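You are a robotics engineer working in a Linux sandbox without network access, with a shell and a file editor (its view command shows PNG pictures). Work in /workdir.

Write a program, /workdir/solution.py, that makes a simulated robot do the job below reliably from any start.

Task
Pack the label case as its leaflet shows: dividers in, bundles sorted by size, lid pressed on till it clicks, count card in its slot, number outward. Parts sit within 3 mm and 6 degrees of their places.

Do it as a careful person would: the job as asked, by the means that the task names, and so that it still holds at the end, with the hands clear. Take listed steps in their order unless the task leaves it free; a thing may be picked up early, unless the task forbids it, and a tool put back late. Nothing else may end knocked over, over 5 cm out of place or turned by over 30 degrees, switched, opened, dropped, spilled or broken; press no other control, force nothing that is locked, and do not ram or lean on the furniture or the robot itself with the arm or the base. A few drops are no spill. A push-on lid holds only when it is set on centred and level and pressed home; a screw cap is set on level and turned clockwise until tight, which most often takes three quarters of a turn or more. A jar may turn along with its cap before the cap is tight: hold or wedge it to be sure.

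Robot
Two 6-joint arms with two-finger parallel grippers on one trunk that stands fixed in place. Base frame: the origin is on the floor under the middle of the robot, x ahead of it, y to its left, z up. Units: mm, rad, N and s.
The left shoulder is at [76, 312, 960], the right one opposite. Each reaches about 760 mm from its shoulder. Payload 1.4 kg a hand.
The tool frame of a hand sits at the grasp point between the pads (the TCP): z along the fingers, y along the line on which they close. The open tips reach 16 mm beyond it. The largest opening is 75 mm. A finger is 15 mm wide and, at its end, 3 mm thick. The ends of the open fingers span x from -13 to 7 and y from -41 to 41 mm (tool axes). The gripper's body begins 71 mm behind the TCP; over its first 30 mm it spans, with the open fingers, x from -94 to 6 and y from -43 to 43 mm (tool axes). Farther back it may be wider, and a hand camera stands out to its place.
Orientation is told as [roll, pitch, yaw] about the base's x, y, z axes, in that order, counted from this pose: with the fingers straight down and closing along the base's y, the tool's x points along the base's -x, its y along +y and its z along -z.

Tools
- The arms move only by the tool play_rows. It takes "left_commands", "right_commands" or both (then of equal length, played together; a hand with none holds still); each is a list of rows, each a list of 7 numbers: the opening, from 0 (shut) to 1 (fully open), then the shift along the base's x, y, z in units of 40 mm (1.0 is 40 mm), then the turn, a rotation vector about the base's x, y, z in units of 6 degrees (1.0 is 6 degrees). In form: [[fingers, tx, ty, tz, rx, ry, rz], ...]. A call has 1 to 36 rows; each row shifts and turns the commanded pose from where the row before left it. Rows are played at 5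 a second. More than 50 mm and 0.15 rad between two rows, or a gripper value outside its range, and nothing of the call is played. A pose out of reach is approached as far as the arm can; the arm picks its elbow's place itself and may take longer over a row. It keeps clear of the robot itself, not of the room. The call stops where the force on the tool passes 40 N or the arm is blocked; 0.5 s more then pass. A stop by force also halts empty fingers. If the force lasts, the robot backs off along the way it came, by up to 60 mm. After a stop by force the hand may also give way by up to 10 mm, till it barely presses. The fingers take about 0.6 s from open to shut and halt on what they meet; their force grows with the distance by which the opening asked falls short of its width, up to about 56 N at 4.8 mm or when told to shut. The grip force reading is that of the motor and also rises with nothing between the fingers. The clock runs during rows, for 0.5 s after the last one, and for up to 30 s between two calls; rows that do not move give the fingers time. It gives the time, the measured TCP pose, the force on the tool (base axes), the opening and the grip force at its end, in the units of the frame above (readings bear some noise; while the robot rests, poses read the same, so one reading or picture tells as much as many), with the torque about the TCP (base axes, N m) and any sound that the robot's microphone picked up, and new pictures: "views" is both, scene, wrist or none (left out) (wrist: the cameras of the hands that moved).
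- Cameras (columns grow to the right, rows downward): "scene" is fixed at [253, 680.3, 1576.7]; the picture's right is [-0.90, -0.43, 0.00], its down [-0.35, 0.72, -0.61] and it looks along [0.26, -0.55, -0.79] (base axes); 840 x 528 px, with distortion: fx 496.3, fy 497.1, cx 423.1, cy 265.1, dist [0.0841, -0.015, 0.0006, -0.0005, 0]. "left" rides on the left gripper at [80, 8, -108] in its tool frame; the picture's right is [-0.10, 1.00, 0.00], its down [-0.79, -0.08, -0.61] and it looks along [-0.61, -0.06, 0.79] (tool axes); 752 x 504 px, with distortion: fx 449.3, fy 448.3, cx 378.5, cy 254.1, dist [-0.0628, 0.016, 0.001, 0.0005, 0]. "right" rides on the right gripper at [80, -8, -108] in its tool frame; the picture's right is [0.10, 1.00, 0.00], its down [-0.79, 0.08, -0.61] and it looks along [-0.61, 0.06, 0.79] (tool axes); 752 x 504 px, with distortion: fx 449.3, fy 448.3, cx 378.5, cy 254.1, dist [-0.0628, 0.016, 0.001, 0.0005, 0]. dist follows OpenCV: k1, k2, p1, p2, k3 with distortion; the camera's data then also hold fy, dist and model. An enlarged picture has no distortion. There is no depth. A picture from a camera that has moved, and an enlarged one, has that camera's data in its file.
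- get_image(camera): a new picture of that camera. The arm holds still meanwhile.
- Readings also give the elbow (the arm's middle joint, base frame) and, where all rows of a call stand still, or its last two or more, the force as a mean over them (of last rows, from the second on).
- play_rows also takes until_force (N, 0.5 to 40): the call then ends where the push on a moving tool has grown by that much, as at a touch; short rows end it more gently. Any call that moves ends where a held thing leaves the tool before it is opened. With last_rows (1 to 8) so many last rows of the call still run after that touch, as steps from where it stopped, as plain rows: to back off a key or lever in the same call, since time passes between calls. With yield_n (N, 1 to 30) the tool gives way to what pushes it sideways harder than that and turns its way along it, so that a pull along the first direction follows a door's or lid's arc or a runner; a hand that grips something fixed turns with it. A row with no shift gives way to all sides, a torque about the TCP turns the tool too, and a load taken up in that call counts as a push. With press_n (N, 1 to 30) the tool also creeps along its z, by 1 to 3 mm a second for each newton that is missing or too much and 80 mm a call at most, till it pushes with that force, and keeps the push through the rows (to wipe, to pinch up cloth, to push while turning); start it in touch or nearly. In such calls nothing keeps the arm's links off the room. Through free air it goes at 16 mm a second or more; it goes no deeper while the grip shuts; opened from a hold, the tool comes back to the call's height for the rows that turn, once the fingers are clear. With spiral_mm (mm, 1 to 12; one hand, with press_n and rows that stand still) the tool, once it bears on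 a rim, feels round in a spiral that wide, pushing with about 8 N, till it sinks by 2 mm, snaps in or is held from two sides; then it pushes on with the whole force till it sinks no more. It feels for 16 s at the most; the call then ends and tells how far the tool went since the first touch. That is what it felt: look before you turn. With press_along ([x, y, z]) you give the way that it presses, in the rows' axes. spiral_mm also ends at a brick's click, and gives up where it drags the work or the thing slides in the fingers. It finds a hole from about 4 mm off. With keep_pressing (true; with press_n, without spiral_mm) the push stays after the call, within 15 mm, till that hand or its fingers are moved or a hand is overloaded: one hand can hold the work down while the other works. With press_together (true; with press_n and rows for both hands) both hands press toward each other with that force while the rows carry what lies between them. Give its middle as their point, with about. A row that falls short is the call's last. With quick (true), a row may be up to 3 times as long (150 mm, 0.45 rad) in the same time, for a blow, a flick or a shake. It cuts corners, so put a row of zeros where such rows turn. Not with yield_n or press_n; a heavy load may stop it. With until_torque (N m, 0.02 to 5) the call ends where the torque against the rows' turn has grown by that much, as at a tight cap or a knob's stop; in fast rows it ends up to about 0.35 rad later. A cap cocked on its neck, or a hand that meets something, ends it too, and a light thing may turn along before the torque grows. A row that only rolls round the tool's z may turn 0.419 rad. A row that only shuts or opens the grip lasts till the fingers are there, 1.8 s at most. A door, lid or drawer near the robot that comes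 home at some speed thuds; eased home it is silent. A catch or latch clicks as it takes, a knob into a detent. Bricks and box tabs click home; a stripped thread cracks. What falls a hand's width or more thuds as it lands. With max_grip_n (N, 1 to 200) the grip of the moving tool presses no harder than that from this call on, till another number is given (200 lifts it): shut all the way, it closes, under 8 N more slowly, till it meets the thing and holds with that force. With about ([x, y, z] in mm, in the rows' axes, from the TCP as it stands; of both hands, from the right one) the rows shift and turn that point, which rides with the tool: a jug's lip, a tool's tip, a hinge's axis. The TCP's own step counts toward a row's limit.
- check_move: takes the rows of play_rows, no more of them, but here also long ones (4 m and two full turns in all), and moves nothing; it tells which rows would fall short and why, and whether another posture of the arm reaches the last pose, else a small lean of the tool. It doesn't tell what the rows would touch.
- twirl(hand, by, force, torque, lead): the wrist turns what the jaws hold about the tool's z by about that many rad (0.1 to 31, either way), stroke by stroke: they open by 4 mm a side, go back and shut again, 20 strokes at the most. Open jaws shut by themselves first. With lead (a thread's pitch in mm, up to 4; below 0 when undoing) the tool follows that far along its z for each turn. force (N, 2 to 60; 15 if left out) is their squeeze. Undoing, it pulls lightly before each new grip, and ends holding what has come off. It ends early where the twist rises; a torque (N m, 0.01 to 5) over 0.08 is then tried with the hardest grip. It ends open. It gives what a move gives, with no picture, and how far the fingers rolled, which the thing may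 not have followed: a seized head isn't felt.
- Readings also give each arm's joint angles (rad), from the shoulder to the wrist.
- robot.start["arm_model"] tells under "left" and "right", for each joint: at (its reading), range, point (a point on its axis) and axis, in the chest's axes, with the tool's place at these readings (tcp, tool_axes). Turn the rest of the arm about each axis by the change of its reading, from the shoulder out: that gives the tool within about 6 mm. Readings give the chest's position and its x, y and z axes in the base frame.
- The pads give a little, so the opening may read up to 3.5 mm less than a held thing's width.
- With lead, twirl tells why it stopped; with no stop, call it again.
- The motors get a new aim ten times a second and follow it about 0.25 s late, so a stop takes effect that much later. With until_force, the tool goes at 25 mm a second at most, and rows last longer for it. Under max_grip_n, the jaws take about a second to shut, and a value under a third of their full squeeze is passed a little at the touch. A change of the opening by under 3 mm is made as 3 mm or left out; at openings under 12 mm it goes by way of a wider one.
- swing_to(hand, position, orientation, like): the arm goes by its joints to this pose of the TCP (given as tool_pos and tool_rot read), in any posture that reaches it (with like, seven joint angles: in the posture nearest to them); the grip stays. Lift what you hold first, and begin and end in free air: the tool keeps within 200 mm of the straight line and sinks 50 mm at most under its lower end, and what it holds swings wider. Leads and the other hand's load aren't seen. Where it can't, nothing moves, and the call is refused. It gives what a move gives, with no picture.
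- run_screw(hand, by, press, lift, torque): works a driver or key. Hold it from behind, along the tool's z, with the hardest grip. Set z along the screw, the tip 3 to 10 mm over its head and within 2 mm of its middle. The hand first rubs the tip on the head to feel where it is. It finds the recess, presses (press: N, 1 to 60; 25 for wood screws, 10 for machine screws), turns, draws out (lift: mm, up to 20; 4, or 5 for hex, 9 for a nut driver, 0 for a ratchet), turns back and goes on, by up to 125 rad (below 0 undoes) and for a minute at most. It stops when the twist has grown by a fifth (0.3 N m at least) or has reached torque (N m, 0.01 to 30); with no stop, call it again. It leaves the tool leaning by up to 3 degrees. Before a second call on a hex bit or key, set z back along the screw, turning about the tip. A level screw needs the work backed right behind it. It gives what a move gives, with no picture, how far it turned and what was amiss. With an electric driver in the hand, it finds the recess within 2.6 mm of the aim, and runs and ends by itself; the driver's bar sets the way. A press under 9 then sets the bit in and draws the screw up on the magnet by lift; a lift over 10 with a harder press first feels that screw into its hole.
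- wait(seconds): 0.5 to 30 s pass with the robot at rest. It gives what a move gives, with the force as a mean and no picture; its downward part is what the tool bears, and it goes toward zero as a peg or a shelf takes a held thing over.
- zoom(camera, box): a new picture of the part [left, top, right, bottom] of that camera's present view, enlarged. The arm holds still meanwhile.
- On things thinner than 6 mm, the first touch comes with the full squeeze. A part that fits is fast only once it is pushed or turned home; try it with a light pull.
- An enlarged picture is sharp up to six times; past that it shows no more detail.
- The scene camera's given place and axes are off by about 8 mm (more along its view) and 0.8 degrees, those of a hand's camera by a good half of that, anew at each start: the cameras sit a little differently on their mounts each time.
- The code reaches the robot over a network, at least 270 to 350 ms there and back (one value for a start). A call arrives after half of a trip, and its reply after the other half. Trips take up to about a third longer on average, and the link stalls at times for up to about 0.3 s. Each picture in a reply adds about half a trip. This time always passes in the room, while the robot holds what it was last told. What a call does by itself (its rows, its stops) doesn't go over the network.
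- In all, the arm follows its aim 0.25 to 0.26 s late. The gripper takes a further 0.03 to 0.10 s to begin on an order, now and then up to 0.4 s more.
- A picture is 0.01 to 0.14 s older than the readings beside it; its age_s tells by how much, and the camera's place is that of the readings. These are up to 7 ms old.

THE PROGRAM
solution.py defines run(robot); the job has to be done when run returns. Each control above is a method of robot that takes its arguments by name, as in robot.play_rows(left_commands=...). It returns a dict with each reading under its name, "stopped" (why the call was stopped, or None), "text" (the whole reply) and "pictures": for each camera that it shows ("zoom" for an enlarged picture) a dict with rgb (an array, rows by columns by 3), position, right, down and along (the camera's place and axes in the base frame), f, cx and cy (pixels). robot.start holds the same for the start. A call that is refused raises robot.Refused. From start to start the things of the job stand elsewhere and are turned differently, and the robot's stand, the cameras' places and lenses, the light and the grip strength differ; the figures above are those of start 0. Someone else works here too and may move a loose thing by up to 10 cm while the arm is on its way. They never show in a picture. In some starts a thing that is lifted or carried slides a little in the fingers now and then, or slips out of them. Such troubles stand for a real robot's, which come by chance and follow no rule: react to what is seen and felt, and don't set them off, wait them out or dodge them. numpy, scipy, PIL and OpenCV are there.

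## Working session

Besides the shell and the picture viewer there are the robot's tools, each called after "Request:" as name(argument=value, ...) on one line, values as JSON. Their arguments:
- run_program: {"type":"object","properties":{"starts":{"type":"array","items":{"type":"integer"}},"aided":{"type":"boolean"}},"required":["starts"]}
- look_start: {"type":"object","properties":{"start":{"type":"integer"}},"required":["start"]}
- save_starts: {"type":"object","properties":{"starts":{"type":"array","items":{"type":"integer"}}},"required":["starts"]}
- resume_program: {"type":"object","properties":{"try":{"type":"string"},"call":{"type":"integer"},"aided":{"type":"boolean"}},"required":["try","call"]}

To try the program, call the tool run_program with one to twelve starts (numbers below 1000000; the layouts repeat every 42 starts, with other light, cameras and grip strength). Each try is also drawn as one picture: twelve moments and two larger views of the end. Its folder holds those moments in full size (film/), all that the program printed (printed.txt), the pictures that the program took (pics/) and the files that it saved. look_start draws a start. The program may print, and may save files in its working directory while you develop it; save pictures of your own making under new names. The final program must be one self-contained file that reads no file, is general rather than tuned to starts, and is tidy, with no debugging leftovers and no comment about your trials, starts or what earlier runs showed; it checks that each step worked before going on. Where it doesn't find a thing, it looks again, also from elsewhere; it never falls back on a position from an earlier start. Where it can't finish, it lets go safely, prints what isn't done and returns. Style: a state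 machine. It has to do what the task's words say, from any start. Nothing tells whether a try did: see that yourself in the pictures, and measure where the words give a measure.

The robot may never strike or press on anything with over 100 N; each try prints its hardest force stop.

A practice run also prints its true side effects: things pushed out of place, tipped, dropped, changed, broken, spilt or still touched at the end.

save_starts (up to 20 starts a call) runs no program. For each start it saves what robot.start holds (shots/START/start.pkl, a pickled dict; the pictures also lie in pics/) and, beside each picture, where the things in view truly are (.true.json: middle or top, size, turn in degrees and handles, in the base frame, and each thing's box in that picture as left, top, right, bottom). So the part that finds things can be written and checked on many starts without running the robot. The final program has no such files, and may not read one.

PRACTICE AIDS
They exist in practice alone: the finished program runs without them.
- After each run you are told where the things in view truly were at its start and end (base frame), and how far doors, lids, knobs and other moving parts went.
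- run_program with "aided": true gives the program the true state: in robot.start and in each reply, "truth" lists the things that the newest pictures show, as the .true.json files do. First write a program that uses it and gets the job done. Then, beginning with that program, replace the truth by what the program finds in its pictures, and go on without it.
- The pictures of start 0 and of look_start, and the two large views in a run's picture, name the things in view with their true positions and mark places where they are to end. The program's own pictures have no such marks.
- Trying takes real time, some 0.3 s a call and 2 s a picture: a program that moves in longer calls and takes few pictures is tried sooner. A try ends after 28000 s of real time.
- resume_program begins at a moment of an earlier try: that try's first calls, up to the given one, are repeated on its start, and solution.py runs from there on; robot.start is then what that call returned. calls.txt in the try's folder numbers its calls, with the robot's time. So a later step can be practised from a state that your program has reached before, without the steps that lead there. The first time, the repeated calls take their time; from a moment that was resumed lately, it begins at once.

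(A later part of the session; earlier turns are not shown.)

View /workdir/pics/m1.png

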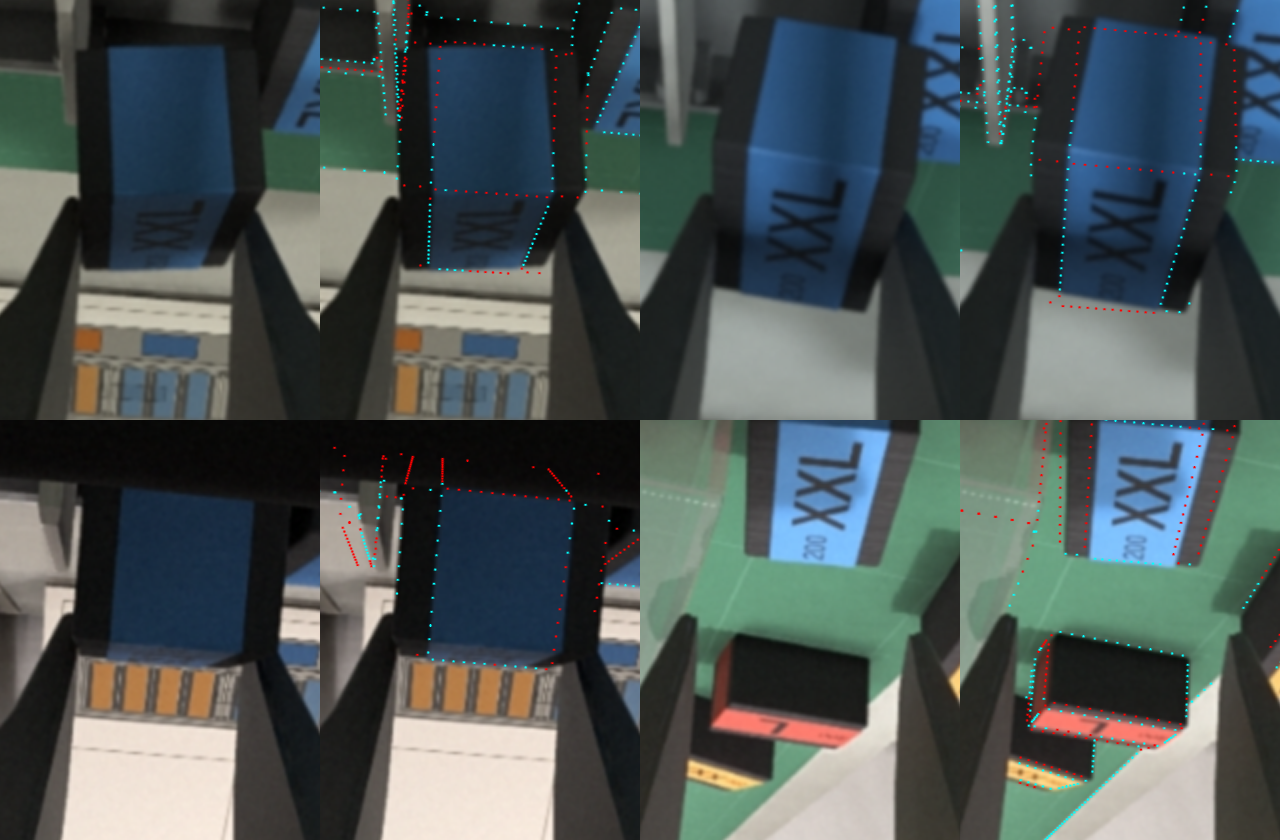

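```bash
cd /workdir/dev; wc -l src/*; cat src/10_geometry.py src/20_parts.py src/30_vision.py
```

```text
   72 src/10_geometry.py
  158 src/20_parts.py
  334 src/30_vision.py
  209 src/40_arm.py
  228 src/50_workplace.py
  282 src/60_planning.py
  472 src/70_packer.py
 1755 total
"""Packs the label case: dividers, bundles by size, lid, count card.

Everything is worked out in the board frame: origin on the work board where the middle of the trough
stands at first, x away from the size stickers, y along the trough to the XL end, z up; mm and rad.
Each hand camera is located by fitting the edges of the known station to its picture, which also
calibrates the arm as the job goes on. The state machine is the class Packer at the end.
"""
import copy
import functools
import itertools
from collections import namedtuple

import cv2
import numpy as np
from scipy.spatial.transform import Rotation

# ----------------------------------------------------------------------------------- geometry

X, Y, Z = np.eye(3)
CORNERS = np.array(list(itertools.product((-1, 1), repeat=3)))
BOX_EDGES = CORNERS[[(a, b) for a in range(8) for b in range(a) if a ^ b in (1, 2, 4)]]


def pose(place=(0, 0, 0), axes=np.eye(3)):
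    place, axes = np.asarray(place, float), np.asarray(axes, float)
    T = np.zeros(np.broadcast_shapes(place.shape[:-1], axes.shape[:-2]) + (4, 4))
    T[..., :3, :3], T[..., :3, 3], T[..., 3, 3] = axes, place, 1
    return T


def turn(axis, angle=1.0):
    vector = np.asarray(angle, float)[..., None] * axis
    axes = Rotation.from_rotvec(vector.reshape(-1, 3)).as_matrix()
    return pose(axes=axes.reshape(vector.shape + (3,)))


def inverse(T):
    return np.linalg.inv(T)


def apply(T, points):
    points = np.asarray(points, float)
    shift = T[..., :3, 3] if points.ndim == 1 else T[..., None, :3, 3]
    return points @ np.swapaxes(T[..., :3, :3], -1, -2) + shift


def nudged(T, step):
    """T shifted by step[:3] and turned about its own origin by the rotation vector step[3:]."""
    return pose(T[..., :3, 3] + step[..., :3], (turn(step[..., 3:]) @ T)[..., :3, :3])


def difference(A, B):
    """The step that nudges B onto A."""
    shift, rotation = A[..., :3, 3] - B[..., :3, 3], A[..., :3, :3] @ np.swapaxes(B[..., :3, :3], -1, -2)
    return np.concatenate([shift, Rotation.from_matrix(rotation.reshape(-1, 3, 3)).as_rotvec().reshape(shift.shape)], -1)


def length(vectors):
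    return np.linalg.norm(vectors, axis=-1)


def levelled(T):
    """T set down on the board, with only its turn about z kept."""
    return pose(T[:3, 3] * (1, 1, 0)) @ turn(Z, np.arctan2(T[1, 0], T[0, 0]))


def spread(shift, angle, frame=np.eye(4)):
    """Covariance of a pose with these standard deviations along and about the frame's axes."""
    axes = np.kron(np.eye(2), frame[:3, :3])
    return axes @ np.diag(np.r_[np.ones(3) * shift, np.ones(3) * angle] ** 2) @ axes.T


# -------------------------------------------------------------------------------------- parts

COLOURS = dict(bench=(165, 161, 154), mat=(70, 110, 89), case=(182, 181, 181), wood=(158, 116, 74), ply=(158, 116, 74),
               cloth=(54, 54, 54), white=(220, 215, 206), card=(195, 160, 28), glass=(192, 195, 196),
               xl=(88, 152, 97), xxl=(82, 127, 186), xxxl=(205, 130, 53), red=(180, 64, 58),
               purple=(145, 110, 190), gloom=(40, 27, 14), smoke=(96, 106, 102))
SIZES = ("xl", "xxl", "xxxl")
BUNDLES = SIZES + ("red", "purple")
UNKNOWN = "cloth"  # A bundle that lies so that its coloured band doesn't show.
PLATES = ("divider", "card")

BOARD_HEIGHT = 740.0
BOARD_X, BOARD_Y, BENCH = (-257.3, 71.6), (-319.5, 319.5), -10.0
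FLOOR, LEDGE, RIM, CARD_RIM, HOLDER_RIM, LEAD_IN, LID_TOP = 4.0, 7.9, 17.0, 15.0, 11.0, 1.2, 15.3
STICKER_X, STICKER_Y = -45.65, dict(xl=110.9, xxl=28.15, xxxl=-55.1)
DIVIDER_Y = (-20.2, 76.6)
BUNDLE_Y = dict(xl=(96.7, 125.1), xxl=(56.6, 28.2, -0.2), xxxl=(-40.1, -68.5, -96.9, -125.3))
CARD_SLOT = (-50.6, -116.3)
HOLDERS = {(-87.6, 245.0): "card", (-32.6, 245.0): "divider", (22.4, 245.0): "divider"}

Step = namedtuple("Step", "kind goal")
STEPS = ([Step("divider", pose((0, y, FLOOR + 13))) for y in DIVIDER_Y]
         + [Step(size, pose((0, y, FLOOR + 12))) for size in SIZES for y in BUNDLE_Y[size]]
         + [Step("lid", pose((0, 0, LEDGE + 12.3))), Step("card", pose((*CARD_SLOT, FLOOR + 20)) @ turn(Z, np.pi / 2))])

Box = namedtuple("Box", "material pose half")


def box(material, x, y, z):
    spans = np.sort([x, y, z])
    return Box(material, pose(spans.mean(1)), np.ptp(spans, axis=1) / 2)


def walls(material, middle, outer, inner, z):
    (x, y), found = middle, []
    for s in (-1, 1):
        found.append(box(material, (x + s * inner[0], x + s * outer[0]), (y - outer[1], y + outer[1]), z))
        found.append(box(material, (x - outer[0], x + outer[0]), (y + s * inner[1], y + s * outer[1]), z))
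    return found


def bevel(material, middle, axis, half_length, size):
    """A square bar standing on one edge: the lead-in of a rib or a wall, or a cut corner."""
    return Box(material, pose(middle) @ turn(axis, np.pi / 4), np.where(axis, half_length, size / 2 ** 0.5))


def pocket(material, middle, outer, inner, z):
    """Four walls with a lead-in round their inner top edge."""
    (x, y), (wide, long), neck = middle, np.add(inner, LEAD_IN), z[1] - LEAD_IN
    found = walls(material, middle, outer, inner, (z[0], neck)) + walls(material, middle, outer, (wide, long), (neck, z[1]))
    for s in (-1, 1):
        found.append(bevel(material, (x + s * wide, y, neck), Y, long, LEAD_IN))
        found.append(bevel(material, (x, y + s * long, neck), X, wide, LEAD_IN))
    return found


def board_boxes():
    found = [box("mat", BOARD_X, BOARD_Y, (-0.5, 0)), box("ply", BOARD_X, BOARD_Y, (BENCH, -0.1))]
    for (x, y), kind in HOLDERS.items():
        wide, long = dict(card=(1.5, 22.8), divider=(1.85, 24.3))[kind]
        found += pocket("wood", (x, y), (8, 29.05), (wide, long), (0, HOLDER_RIM))
        found.append(box("gloom", (x - wide, x + wide), (y - long, y + long), (9.4, 9.6)))
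    return found


def case_boxes():
    found = [box("case", (-59.7, 31.55), (-148.2, 148.2), (0, FLOOR))]
    found += walls("case", (0, 0), (31.7, 148.2), (26, 143), (1, LEDGE))
    found += pocket("case", (0, 0), (26.65, 143.45), (23.55, 140.2), (FLOOR, RIM))
    found += pocket("case", CARD_SLOT, (6.0, 27.05), (1.45, 22.75), (FLOOR, CARD_RIM))
    for y, side, end in itertools.product(DIVIDER_Y, (-3.4, 3.4), (-1, 1)):
        found.append(box("case", (end * 19.6, end * 24), (y + side - 1.53, y + side + 1.53), (FLOOR, RIM - 1.15)))
        found.append(bevel("case", (end * 21.8, y + side, RIM - 1.15), X, 2.2, 1.53))
    for size, y in STICKER_Y.items():
        found.append(box(size, (STICKER_X - 10.05, STICKER_X + 10.05), (y - 24.05, y + 24.05), (FLOOR, FLOOR + 0.2)))
    return found


SHAPES = {size: [box("cloth", (-22.1, 22.1), (-13.9, 13.9), (-11.6, 11.6)), box(size, (-22.4, 22.4), (-8.9, 8.9), (-12, 12))]
          for size in BUNDLES + (UNKNOWN,)}
SHAPES.update(divider=[box("white", (-23.1, 23.1), (-1.2, 1.2), (-11.3, 11.3)), box("white", (-21.4, 21.4), (-1.2, 1.2), (-13, 13)),
                       *(bevel("white", (x, 0, z), Y, 1.2, 1.7) for x in (-21.4, 21.4) for z in (-11.3, 11.3))],
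              card=[box("card", (-22, 22), (-1, 1), (-20, 20))],
              lid=[box("smoke", (-30.1, 30.1), (-146.9, 146.9), (-12.2, 12.2)), box("glass", (-30.1, 30.1), (-146.9, 146.9), (12.2, LID_TOP)),
                   box("case", (-6.9, 6.9), (-27.7, 27.7), (LID_TOP, 35.6))],
              robot=[box("cloth", (-100, 150), (-600, 600), (830, 853))],
              board=board_boxes(), case=case_boxes(), station=board_boxes() + case_boxes())


class Thing:
    """A rigid thing made of boxes. A bundle's print is on its +z face, the card's on its +y face."""

    def __init__(self, kind, where):
        self.kind, self.pose, self.print_seen, self.packed = kind, where, False, False
        boxes = SHAPES[kind]
        self.frames = np.array([b.pose for b in boxes])
        self.halves = np.array([b.half for b in boxes])
        self.colours = np.array([COLOURS[b.material] for b in boxes], float)
        self.clear = np.array([b.material in ("glass", "smoke") for b in boxes])
        self.half = self.halves.max(0)
        top_only = BOX_EDGES[(BOX_EDGES[:, :, 2] > 0).all(1)]
        self.edges = np.concatenate([apply(b.pose, (BOX_EDGES if b.half[2] > 0.3 else top_only) * b.half)
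                                     for b in boxes])

    @property
    def middle(self):
        return self.pose[:3, 3]

    def reach(self, where, direction=Z):
        """How far the thing extends from its middle in a direction, when posed so."""
        return np.abs(direction @ where[..., :3, :3]) @ self.half

    def outline(self):
        """Points along the edges of its main box, in its own axes."""
        ends = apply(self.frames[0], BOX_EDGES * self.half)
        return np.concatenate([np.linspace(a, b, 2 + int(length(b - a) / 12)) for a, b in ends])

    def twins(self):
        """The turns that leave it as good as unchanged."""
        axes = dict(card=[], divider=[X, Y, Z]).get(self.kind, [Z])
        return np.array([np.eye(4)] + [turn(axis, np.pi) for axis in axes])


class Solids:
    """The boxes of several things, for casting rays at. A lid that is packed counts as opaque unless see_in is set."""

    def __init__(self, things, see_in=True):
        self.frames = np.concatenate([t.pose @ t.frames for t in things])
        self.halves = np.concatenate([t.halves for t in things])
        self.colours = np.concatenate([t.colours for t in things])
        self.clear = np.concatenate([t.clear & (see_in or not t.packed) for t in things])

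    def cast(self, eye, rays):
        """For each unit ray: the distance to the first opaque box, its normal there, and the colour seen."""
        axes, rows = self.frames[:, :3, :3], np.arange(len(rays))
        start = np.einsum("mji,mj->im", axes, eye - self.frames[:, :3, 3]).astype(np.float32)[:, None]
        slope = (rays @ axes.transpose(2, 1, 0) + 1e-9).astype(np.float32)
        middle, half = -start / slope, self.halves.T.astype(np.float32)[:, None] / np.abs(slope)
        entry = middle - half
        distance = entry.max(0)
        distance[(distance > (middle + half).min(0)) | (distance < 0)] = np.inf

        def first(allowed):
            masked = np.where(allowed, distance, np.inf)
            index = masked.argmin(1)
            face, hit = entry[:, rows, index].argmax(0), np.isfinite(masked[rows, index])[:, None]
            normal = np.where(hit, -np.sign(slope[face, rows, index])[:, None] * axes[index, :, face], Z)
            colour = np.where(hit, self.colours[index], COLOURS["bench"])
            return masked[rows, index], normal, colour

        depth, normal, seen = first(~self.clear)
        seen = seen * (0.53 + 0.47 * np.maximum(normal[:, 2:], 0))
        if self.clear.any():
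            glass_depth, _, glass = first(self.clear)
            seen += 0.28 * (glass_depth < depth)[:, None] * (glass - seen)
        return depth, normal, seen


# ------------------------------------------------------------------------------------- vision

# One finger's outline as the hand camera sees it (tool axes, y from the pad outwards): up the
# outer edge, over the tip and down the far edge of the pad.
FINGER = np.array([[6.04, 22.87, -49.0], [5.98, 13.22, -25.75], [5.88, 7.56, -11.94], [5.71, 6.13, -3.3],
                   [5.91, 2.59, 15.5], [5.0, 0.15, 15.57], [-5.22, 0.04, 15.21], [-17.84, 0.05, 1.17],
                   [-32.99, 1.1, -15.45], [-44.75, 1.91, -28.38]])

Probes = namedtuple("Probes", "points pixels normals contrast doubt")
Fit = namedtuple("Fit", "pose information share count")


def contrast(before, after):
    return np.log((after + 15) / (before + 15))


def hue_and_brightness(change):
    return change - change.mean(-1, keepdims=True), change.mean(-1)


def chroma(rgb):
    logs = np.log(np.asarray(rgb, np.float32) + 10)
    return logs - logs.mean(-1, keepdims=True)


class View:
    """A picture, with the pose that its camera is believed to have."""

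    def __init__(self, picture):
        self.image = cv2.GaussianBlur(np.asarray(picture["rgb"], np.float32), (0, 0), 0.7)
        self.size = np.array(self.image.shape[1::-1])
        self.lens = np.array([[picture["f"], 0, picture["cx"]],
                              [0, picture.get("fy", picture["f"]), picture["cy"]], [0, 0, 1.0]])
        self.distortion = np.array(picture.get("dist", np.zeros(5)), float)
        axes = Rotation.from_matrix(np.c_[picture["right"], picture["down"], picture["along"]]).as_matrix()
        self.pose = pose(picture["position"], axes)
        self.free = np.ones(self.image.shape[:2], np.uint8)

    @property
    def eye(self):
        return self.pose[:3, 3]

    def project(self, points):
        local = (points - self.eye) @ self.pose[:3, :3]
        depth = np.maximum(local[..., 2], 0.1)
        x, y, (k1, k2, p1, p2) = local[..., 0] / depth, local[..., 1] / depth, self.distortion[:4]
        r = np.minimum(x * x + y * y, 2.5)
        gain = 1 + k1 * r + k2 * r * r + 2 * p1 * np.clip(y, -2, 2) + 2 * p2 * np.clip(x, -2, 2)
        return np.stack([x * gain + p2 * r, y * gain + p1 * r], -1) * np.diag(self.lens)[:2] + self.lens[:2, 2]

    def rays(self, pixels):
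        flat = cv2.undistortPoints(np.asarray(pixels, float).reshape(-1, 1, 2), self.lens, self.distortion)[:, 0]
        rays = np.c_[flat, np.ones(len(flat))] @ self.pose[:3, :3].T
        return rays / length(rays)[:, None]

    def on_level(self, pixel, z):
        ray = self.rays(pixel)[0]
        return self.eye + ray * (z - self.eye[2]) / min(ray[2], -0.01)

    def shows(self, pixels):
        inside = ((pixels > 4) & (pixels < self.size - 5)).all(-1)
        index = np.clip(pixels, 0, self.size - 1).astype(int)
        return inside & (self.free[index[..., 1], index[..., 0]] > 0)

    def colours(self, pixels):
        grid = pixels.astype(np.float32).reshape(len(pixels), -1, 2)
        found = cv2.remap(self.image, grid, None, cv2.INTER_LINEAR, borderMode=cv2.BORDER_REPLICATE)
        return found.reshape(pixels.shape[:-1] + (3,))

    def hide_hand(self, tool, opening):
        """Marks the part of the picture that the hand's own fingers and body cover."""
        root = [[-80, 2, -60], [6, 2, -66], [6, 29, -66], [6, 28, -56]]
        outlines = [(np.r_[FINGER, root] + Y * opening / 2) * (1, side, 1) for side in (-1, 1)]
        outlines.append(np.array([[7, -45, -62], [7, 45, -62], [7, 45, -90], [7, -45, -90]]))
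        covered = np.zeros_like(self.free)
        for outline in outlines:
            cv2.fillPoly(covered, [self.project(apply(tool, outline)).round().astype(np.int32)], 1)
        self.free = 1 - cv2.dilate(covered, np.ones((9, 9)))

    def balanced(self):
        """The picture, tinted so that the green board has its usual colour."""
        rgb = self.image[::4, ::4].reshape(-1, 3)
< truncated lines 323-324 >
...loat32(COLOURS["mat"] / np.median(mat, 0) if len(mat) > 200 else 1)

    def materials(self):
        """A mask for each material, from the colour of each pixel."""
        rgb, names = self.balanced, BUNDLES + ("card", "mat", "wood", "case")
        hues, known = chroma(rgb), chroma([COLOURS[name] for name in names])
        nearest = (hues @ known.T - (known ** 2).sum(1) / 2).argmax(-1)
        masks = {name: nearest == index for index, name in enumerate(names)}
        brightness = rgb.max(-1)
        masks["cloth"] = (masks["case"] & (brightness < 75)) | (brightness < 28)
        masks["white"] = masks["case"] & (brightness > 85) & (length(hues - known[-1]) < 0.11)
        return {name: mask & (self.free > 0) for name, mask in masks.items()}

    def glossy_materials(self):
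        """The same masks, widened for gloss: it greys a bundle's cloth, and fades its band to the hue of wood or board."""
        rgb, masks, known = self.balanced, self.materials, chroma([COLOURS[name] for name in BUNDLES])
        nearest = (chroma(rgb) @ (known.T / length(known))).argmax(-1)
        faded = masks["wood"] | masks["mat"] & (rgb.max(-1) > 148)
        bands = {name: masks[name] | faded & (nearest == index) for index, name in enumerate(BUNDLES)}
        return masks | bands | dict(cloth=masks["cloth"] | masks["case"] & (rgb.max(-1) < 100))


def edge_probes(view, thing, others):
    """Points on the thing's edges that should show, with the change of colour expected across each."""
    ends = apply(thing.pose, thing.edges)
    spans = ends[:, 1] - ends[:, 0]
    pixels_per_mm = view.lens[0, 0] / np.maximum(length(ends.mean(1) - view.eye), 90)
    sizes = length(spans) * pixels_per_mm
    counts = np.clip(sizes / 8, 1 if len(ends) > 100 else np.clip(sizes / 2.5, 1, 12), 100).astype(int)
    edge = np.repeat(np.arange(len(ends)), counts)
    along = (np.arange(len(edge)) - (np.cumsum(counts) - counts)[edge] + 0.5) / counts[edge]
    points = ends[edge, 0] + along[:, None] * spans[edge]
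    pixels = view.project(points)
    tangents = (view.project(points + 0.001 * spans[edge]) - pixels) * 1000
    keep = view.shows(pixels) & (length(tangents) * np.minimum(along, 1 - along) > 2)
    solids = Solids([thing] + others)
    sight = points[keep] - view.eye
    depths = Solids([thing] + others, thing.kind != "case").cast(view.eye, sight / length(sight)[:, None])[0]
    keep[keep] = depths > length(sight) - 0.15
    if keep.sum() < 8:
        return None
    points, pixels, tangents = points[keep], pixels[keep], tangents[keep]
    normals = tangents[:, ::-1] * (-1, 1) / length(tangents)[:, None]
    (_, facing_a, seen_a), (_, facing_b, seen_b) = (solids.cast(view.eye, view.rays(pixels + k * normals)) for k in (-1.5, 1.5))
    change, shaded = contrast(seen_a, seen_b), np.minimum(facing_a[:, 2], facing_b[:, 2]) < 0.6
    doubt = 0.15 * shaded + 0.4 * (thing.kind == "divider")  # How bright a divider looks depends on the shadows.
    keep = length(change) > 0.06
    if keep.sum() < 8:
        return None
    return Probes(points[keep], pixels[keep], normals[keep], change[keep], doubt[keep])


def finger_probes(view, tool, opening):
    points, normals = [], []
    for side, k in itertools.product((-1, 1), range(len(FINGER) - 1)):
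        a, b = apply(tool, (FINGER[k:k + 2] + Y * opening / 2) * (1, side, 1))
        tangent = view.project(b) - view.project(a)
        count = max(6, int(length(tangent) / 5))
        along = np.linspace(0.05, 0.95, count) if length(b - a) > 5 else np.linspace(0.4, 0.6, count)
        points.append(a + along[:, None] * (b - a))
        normals.append(np.tile(side * tangent[::-1] * (-1, 1) / length(tangent), (count, 1)))
    points = np.concatenate(points)
    return Probes(points, view.project(points), np.concatenate(normals), np.full(points.shape, 0.8),
                  np.full(len(points), 0.15))


def edge_matches(view, probes, radius):
    """For each probe, the offsets along its normal of the likeliest edges, and their scores."""
    steps = np.arange(-radius - 3, radius + 4)
    lines = probes.pixels[:, None] + steps[:, None] * probes.normals[:, None]
    across = probes.normals[:, None, ::-1] * (1, -1)
    profile = sum(view.colours(lines + k * across) for k in (-1.5, 0, 1.5)) / 3
    slope = length(profile[:, 2:] - profile[:, :-2])
    before, here, after = slope[:, 1:-3], slope[:, 2:-2], slope[:, 3:-1]
    hue, brightness = hue_and_brightness(contrast(profile[:, 1:-5], profile[:, 5:-1]))
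    due_hue, due_brightness = hue_and_brightness(0.85 * probes.contrast[:, None])
    doubt = probes.doubt[:, None]
    misfit = (length(hue - due_hue) / (0.03 + 0.4 * length(due_hue) + 0.03 * (doubt > 0))) ** 2
    misfit += ((brightness - due_brightness) / (0.1 + 0.35 * np.abs(due_brightness) + 0.5 * length(due_hue) + doubt)) ** 2
    strength = np.minimum(np.hypot(2.5 * length(hue), brightness) / np.minimum(np.hypot(2.5 * length(due_hue), due_brightness), 0.15), 1)
    scores = np.exp(-0.5 * misfit) * strength ** 2 * ((here > before) & (here >= after) & (here > 3))
    offsets = steps[3:-3] + np.clip(0.5 * (before - after) / np.minimum(before - 2 * here + after, -1e-6), -1, 1)
    best = np.argsort(-scores, 1)[:, :5]
    return np.take_along_axis(offsets, best, 1), np.take_along_axis(scores, best, 1)


def fit_pose(view, probe, expected, covariance, radius, start=None, camera=False):
    """Fits a pose so that the edges given by probe(pose) fall on edges of the picture.

    The pose is a thing's, or with camera=True the view's own. It is drawn towards the expected
    one as the covariance allows; edges are first sought within radius pixels.
    """
    current, stiffness = expected if start is None else start, np.linalg.inv(covariance)
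    radii = [int(r) for r in (radius, radius / 2, radius / 5) if r >= 5] + [4, 3]
    for radius in radii:
        probes = probe(current)
        if probes is None:
            return Fit(expected, np.zeros((6, 6)), 0.0, 0)
        moved = view.project(probes.points + 0.05 * np.eye(3)[:, None]) - probes.pixels
        slopes = (moved * probes.normals).sum(2).T / 0.05
        slopes = np.c_[slopes, np.cross(probes.points - current[:3, 3], slopes)] * (-1 if camera else 1)
        offsets, scores = edge_matches(view, probes, radius)
        pull, step = stiffness @ difference(current, expected), np.zeros(6)
        for blur in np.geomspace(0.6 * radius, max(0.6, radius / 10), 14):
            votes = scores * np.exp(-0.5 * ((offsets - (slopes @ step)[:, None]) / blur) ** 2)
            total = votes.sum(1)
            weights = total / (total + 0.08) * np.sqrt(scores.max(1))
            weighted = slopes.T * weights / (2 * blur) ** 2
            targets = (votes * offsets).sum(1) / (total + 1e-12)
            step = np.linalg.solve(weighted @ slopes + stiffness, weighted @ targets - pull)
        current = nudged(current, step)
    hue, brightness = hue_and_brightness(probes.contrast)
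    matched = weights[np.hypot(2.5 * length(hue), brightness) > 0.15] > 0.35
    return Fit(current, weighted @ slopes, float(matched.sum() / max(len(matched), 1)), len(matched))


def fit_camera(view, landmark, others, expected, covariance, radius):
    def probe(where):
        trial.pose = where
        return edge_probes(trial, landmark, others)

    trial = copy.copy(view)
    return fit_pose(trial, probe, expected, covariance, radius, camera=True)


def fit_thing(view, kind, expected, others, covariance, radius):
    """Fits a thing close to where it is expected, and from farther off if that matches clearly better."""
    near, far = (fit_pose(view, lambda where: edge_probes(view, Thing(kind, where), others), expected, covariance, r)
                 for r in (4, radius))
    return far if far.share > near.share + 0.03 else near


def loosened(fit, covariance):
    return fit._replace(information=fit.information @ np.linalg.inv(np.eye(6) + covariance @ fit.information))


def merged(fits):
    first, information = fits[0].pose, sum(fit.information for fit in fits)
    pull = sum(fit.information @ difference(fit.pose, first) for fit in fits)
    step = np.linalg.solve(information + np.linalg.inv(spread(30, 0.1)), pull)
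    return fits[0]._replace(pose=nudged(first, step), information=information)


def blobs(mask, least):
    """The middles and areas of the patches of a mask, largest first."""
    mask = cv2.morphologyEx(mask.astype(np.uint8), cv2.MORPH_CLOSE, np.ones((3, 3)))
    _, _, stats, middles = cv2.connectedComponentsWithStats(cv2.morphologyEx(mask, cv2.MORPH_OPEN, np.ones((3, 3))))
    return sorted(((m, s[4]) for m, s in zip(middles[1:], stats[1:]) if s[4] >= least), key=lambda b: -b[1])


def find_case(view, model, contents=()):
    """Seeks the size stickers in a view whose frame has z = 0 on the board.

    Returns the case's rough pose in that frame and the camera's fit in the case's own frame, or None.
    """
    def agreement(case, material, points):
        pixels = view.project(apply(case, points))
        shown = view.materials[material][tuple(pixels[view.shows(pixels)].astype(int).T[::-1])]
        return (shown.sum() + 1) / (len(shown) + 2)

    marks = {size: [(STICKER_X + x, middle + y, FLOOR) for x in (-7, 7) for y in range(-20, 21, 5)]
             for size, middle in STICKER_Y.items()}
    marks["case"] = [(STICKER_X + x, y, FLOOR) for x in (-7, 0, 7) for y in (-22, -13, -4, 60, 70, 79)]
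    marks["mat"] = [(x, y, 0) for x in (-85, -72, 60) for y in range(-200, 201, 20)]
    spots = {size: [view.on_level(m, FLOOR) for m, _ in blobs(view.materials[size], 20)[:10]] for size in SIZES}
    guesses = []
    for first, second in itertools.combinations(SIZES, 2):
        for a, b in itertools.product(spots[first], spots[second]):
            if abs(length(a - b) / (STICKER_Y[first] - STICKER_Y[second]) - 1) < 0.25:
                middle = (STICKER_X, (STICKER_Y[first] + STICKER_Y[second]) / 2, FLOOR)
                guesses.append(pose((a + b) / 2) @ turn(Z, np.arctan2(b[0] - a[0], a[1] - b[1])) @ inverse(pose(middle)))
    guesses.sort(key=lambda case: -sum(agreement(case, *mark) for mark in marks.items()))
    found = [(case, fit_camera(view, Thing(model, pose()), list(contents), inverse(case) @ view.pose, spread(30, 0.08), 40))
             for case in guesses[:3]]
    return max((f for f in found if f[1].share > 0.5 and f[1].count > 120), key=lambda f: f[1].share, default=None)


def resting_turns(kind):
    """The ways in which a thing of this kind may be found lying, flat or propped on an edge."""
    half_turn, full_turn = (turn(Z, np.radians(np.arange(0, end, 10))) for end in (180, 360))
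    if kind == UNKNOWN:
        return half_turn @ turn(X, np.pi / 2)
    if kind in BUNDLES:
        return np.concatenate([half_turn, half_turn @ turn(X, np.pi / 2), half_turn @ turn(Y, np.pi / 2),
                               full_turn @ turn(X, 0.4), full_turn @ turn(Y, 0.35)])
    return np.concatenate([half_turn @ turn(X, np.pi / 2), half_turn, full_turn @ turn(X, 0.9)])


def match_patch(view, kind, pixel, level):
    """The few poses of a thing that rests on a level that would best explain the coloured patch at a pixel."""
    shrink = min(1.0, length(view.on_level(pixel, level) - view.eye) / view.lens[0, 0])
    thing, boxes = Thing(kind, None), SHAPES[kind][:2 if kind in BUNDLES else 1]
    crop = np.array([[shrink, 0, 64 - shrink * pixel[0]], [0, shrink, 64 - shrink * pixel[1]]])
    evidence = [cv2.warpAffine((2 * view.glossy_materials[b.material].astype(np.float32) - 1) * view.free, crop, (128, 128))
                for b in boxes]
    found = []
    for turned in resting_turns(kind):
        height = level + thing.reach(turned)
        where = pose(view.on_level(pixel, height)) @ turned
        eye, drawing = apply(inverse(where), view.eye), np.zeros((80, 80), np.uint8)
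        for index, b in enumerate(boxes):
            corners = ((view.project(apply(where, CORNERS * b.half)) - pixel) * shrink + 40).round().astype(np.int32)
            for axis in (0, 2) if index else (0, 1, 2):
                if abs(eye[axis]) > b.half[axis]:
                    cv2.fillConvexPoly(drawing, cv2.convexHull(corners[CORNERS[:, axis] * eye[axis] > 0]), index + 1)
        scores = [cv2.matchTemplate(e, (drawing == index + 1).astype(np.float32), cv2.TM_CCORR) * (index + 1)
                  for index, e in enumerate(evidence)]
        _, best, _, at = cv2.minMaxLoc(sum(scores) * (scores[0] > 0))
        found.append((best, pose(view.on_level(pixel + (np.array(at) - 24) / shrink, height)) @ turned))
    return [where for score, where in sorted(found, key=lambda f: -f[0])[:3] if score > 100]


def match_lid(view, bare):
    """The pose of the lid that would best explain where the bare board looks paler than elsewhere."""
    green, half, cell = chroma(COLOURS["mat"]), SHAPES["lid"][0].half, 3
    paleness = (np.clip(1 - chroma(view.balanced) @ green / (green @ green), 0, 0.5) - 0.2) * bare * view.free
    grid = np.moveaxis(np.mgrid[-480:300:cell, -480:480:cell, 2 * half[2]:2 * half[2] + 1], 0, -1)[:, :, 0]
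    evidence = cv2.remap(paleness.astype(np.float32), view.project(grid).astype(np.float32), None, cv2.INTER_LINEAR)
    found = []
    for turned in turn(Z, np.radians(np.arange(0, 180, 2))):
        drawing = np.zeros((111, 111), np.float32)
        for border, value in ((12, -1), (0, 1)):
            corners = apply(turned, CORNERS * (half + border))[:, 1::-1] / cell + 55
            cv2.fillConvexPoly(drawing, cv2.convexHull(corners.round().astype(np.int32)), value)
        _, best, _, (column, row) = cv2.minMaxLoc(cv2.matchTemplate(evidence, drawing, cv2.TM_CCORR))
        found.append((best, pose(grid[row + 55, column + 55] - half[2] * Z) @ turned))
    return [where for score, where in sorted(found, key=lambda f: -f[0])[:1] if score > 150]


def shows_print(view, thing, axis, others):
    """Whether the thing's face on this axis that is turned to the camera is printed; None if it can't be told."""
    eye = apply(inverse(thing.pose), view.eye)
    side = np.sign(eye[axis]) * thing.half[axis]
    reach = (4, 16)[axis == 1]
    grid = [np.insert([a, b], axis, side) for b in np.linspace(-reach, reach, 9) for a in np.arange(-18.0, 19)]
    points = apply(thing.pose, grid)
    sight, pixels = points - view.eye, view.project(points)
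    shown = view.shows(pixels) & (Solids(others).cast(view.eye, sight / length(sight)[:, None])[0] > length(sight))
    steepness = (abs(eye[axis]) - abs(side)) / length(eye)
    if steepness < 0.25 or shown.mean() < 0.7:
        return None
    brightness = (np.log(view.colours(pixels).mean(1) + 5) * shown).reshape(9, -1)
    strokes = np.percentile(cv2.morphologyEx(brightness, cv2.MORPH_BLACKHAT, np.ones((1, 9))).ravel()[shown], 90)
    if strokes > 0.09:
        return True
    return False if strokes < 0.055 and steepness * view.lens[0, 0] > 0.7 * length(eye) else None
```

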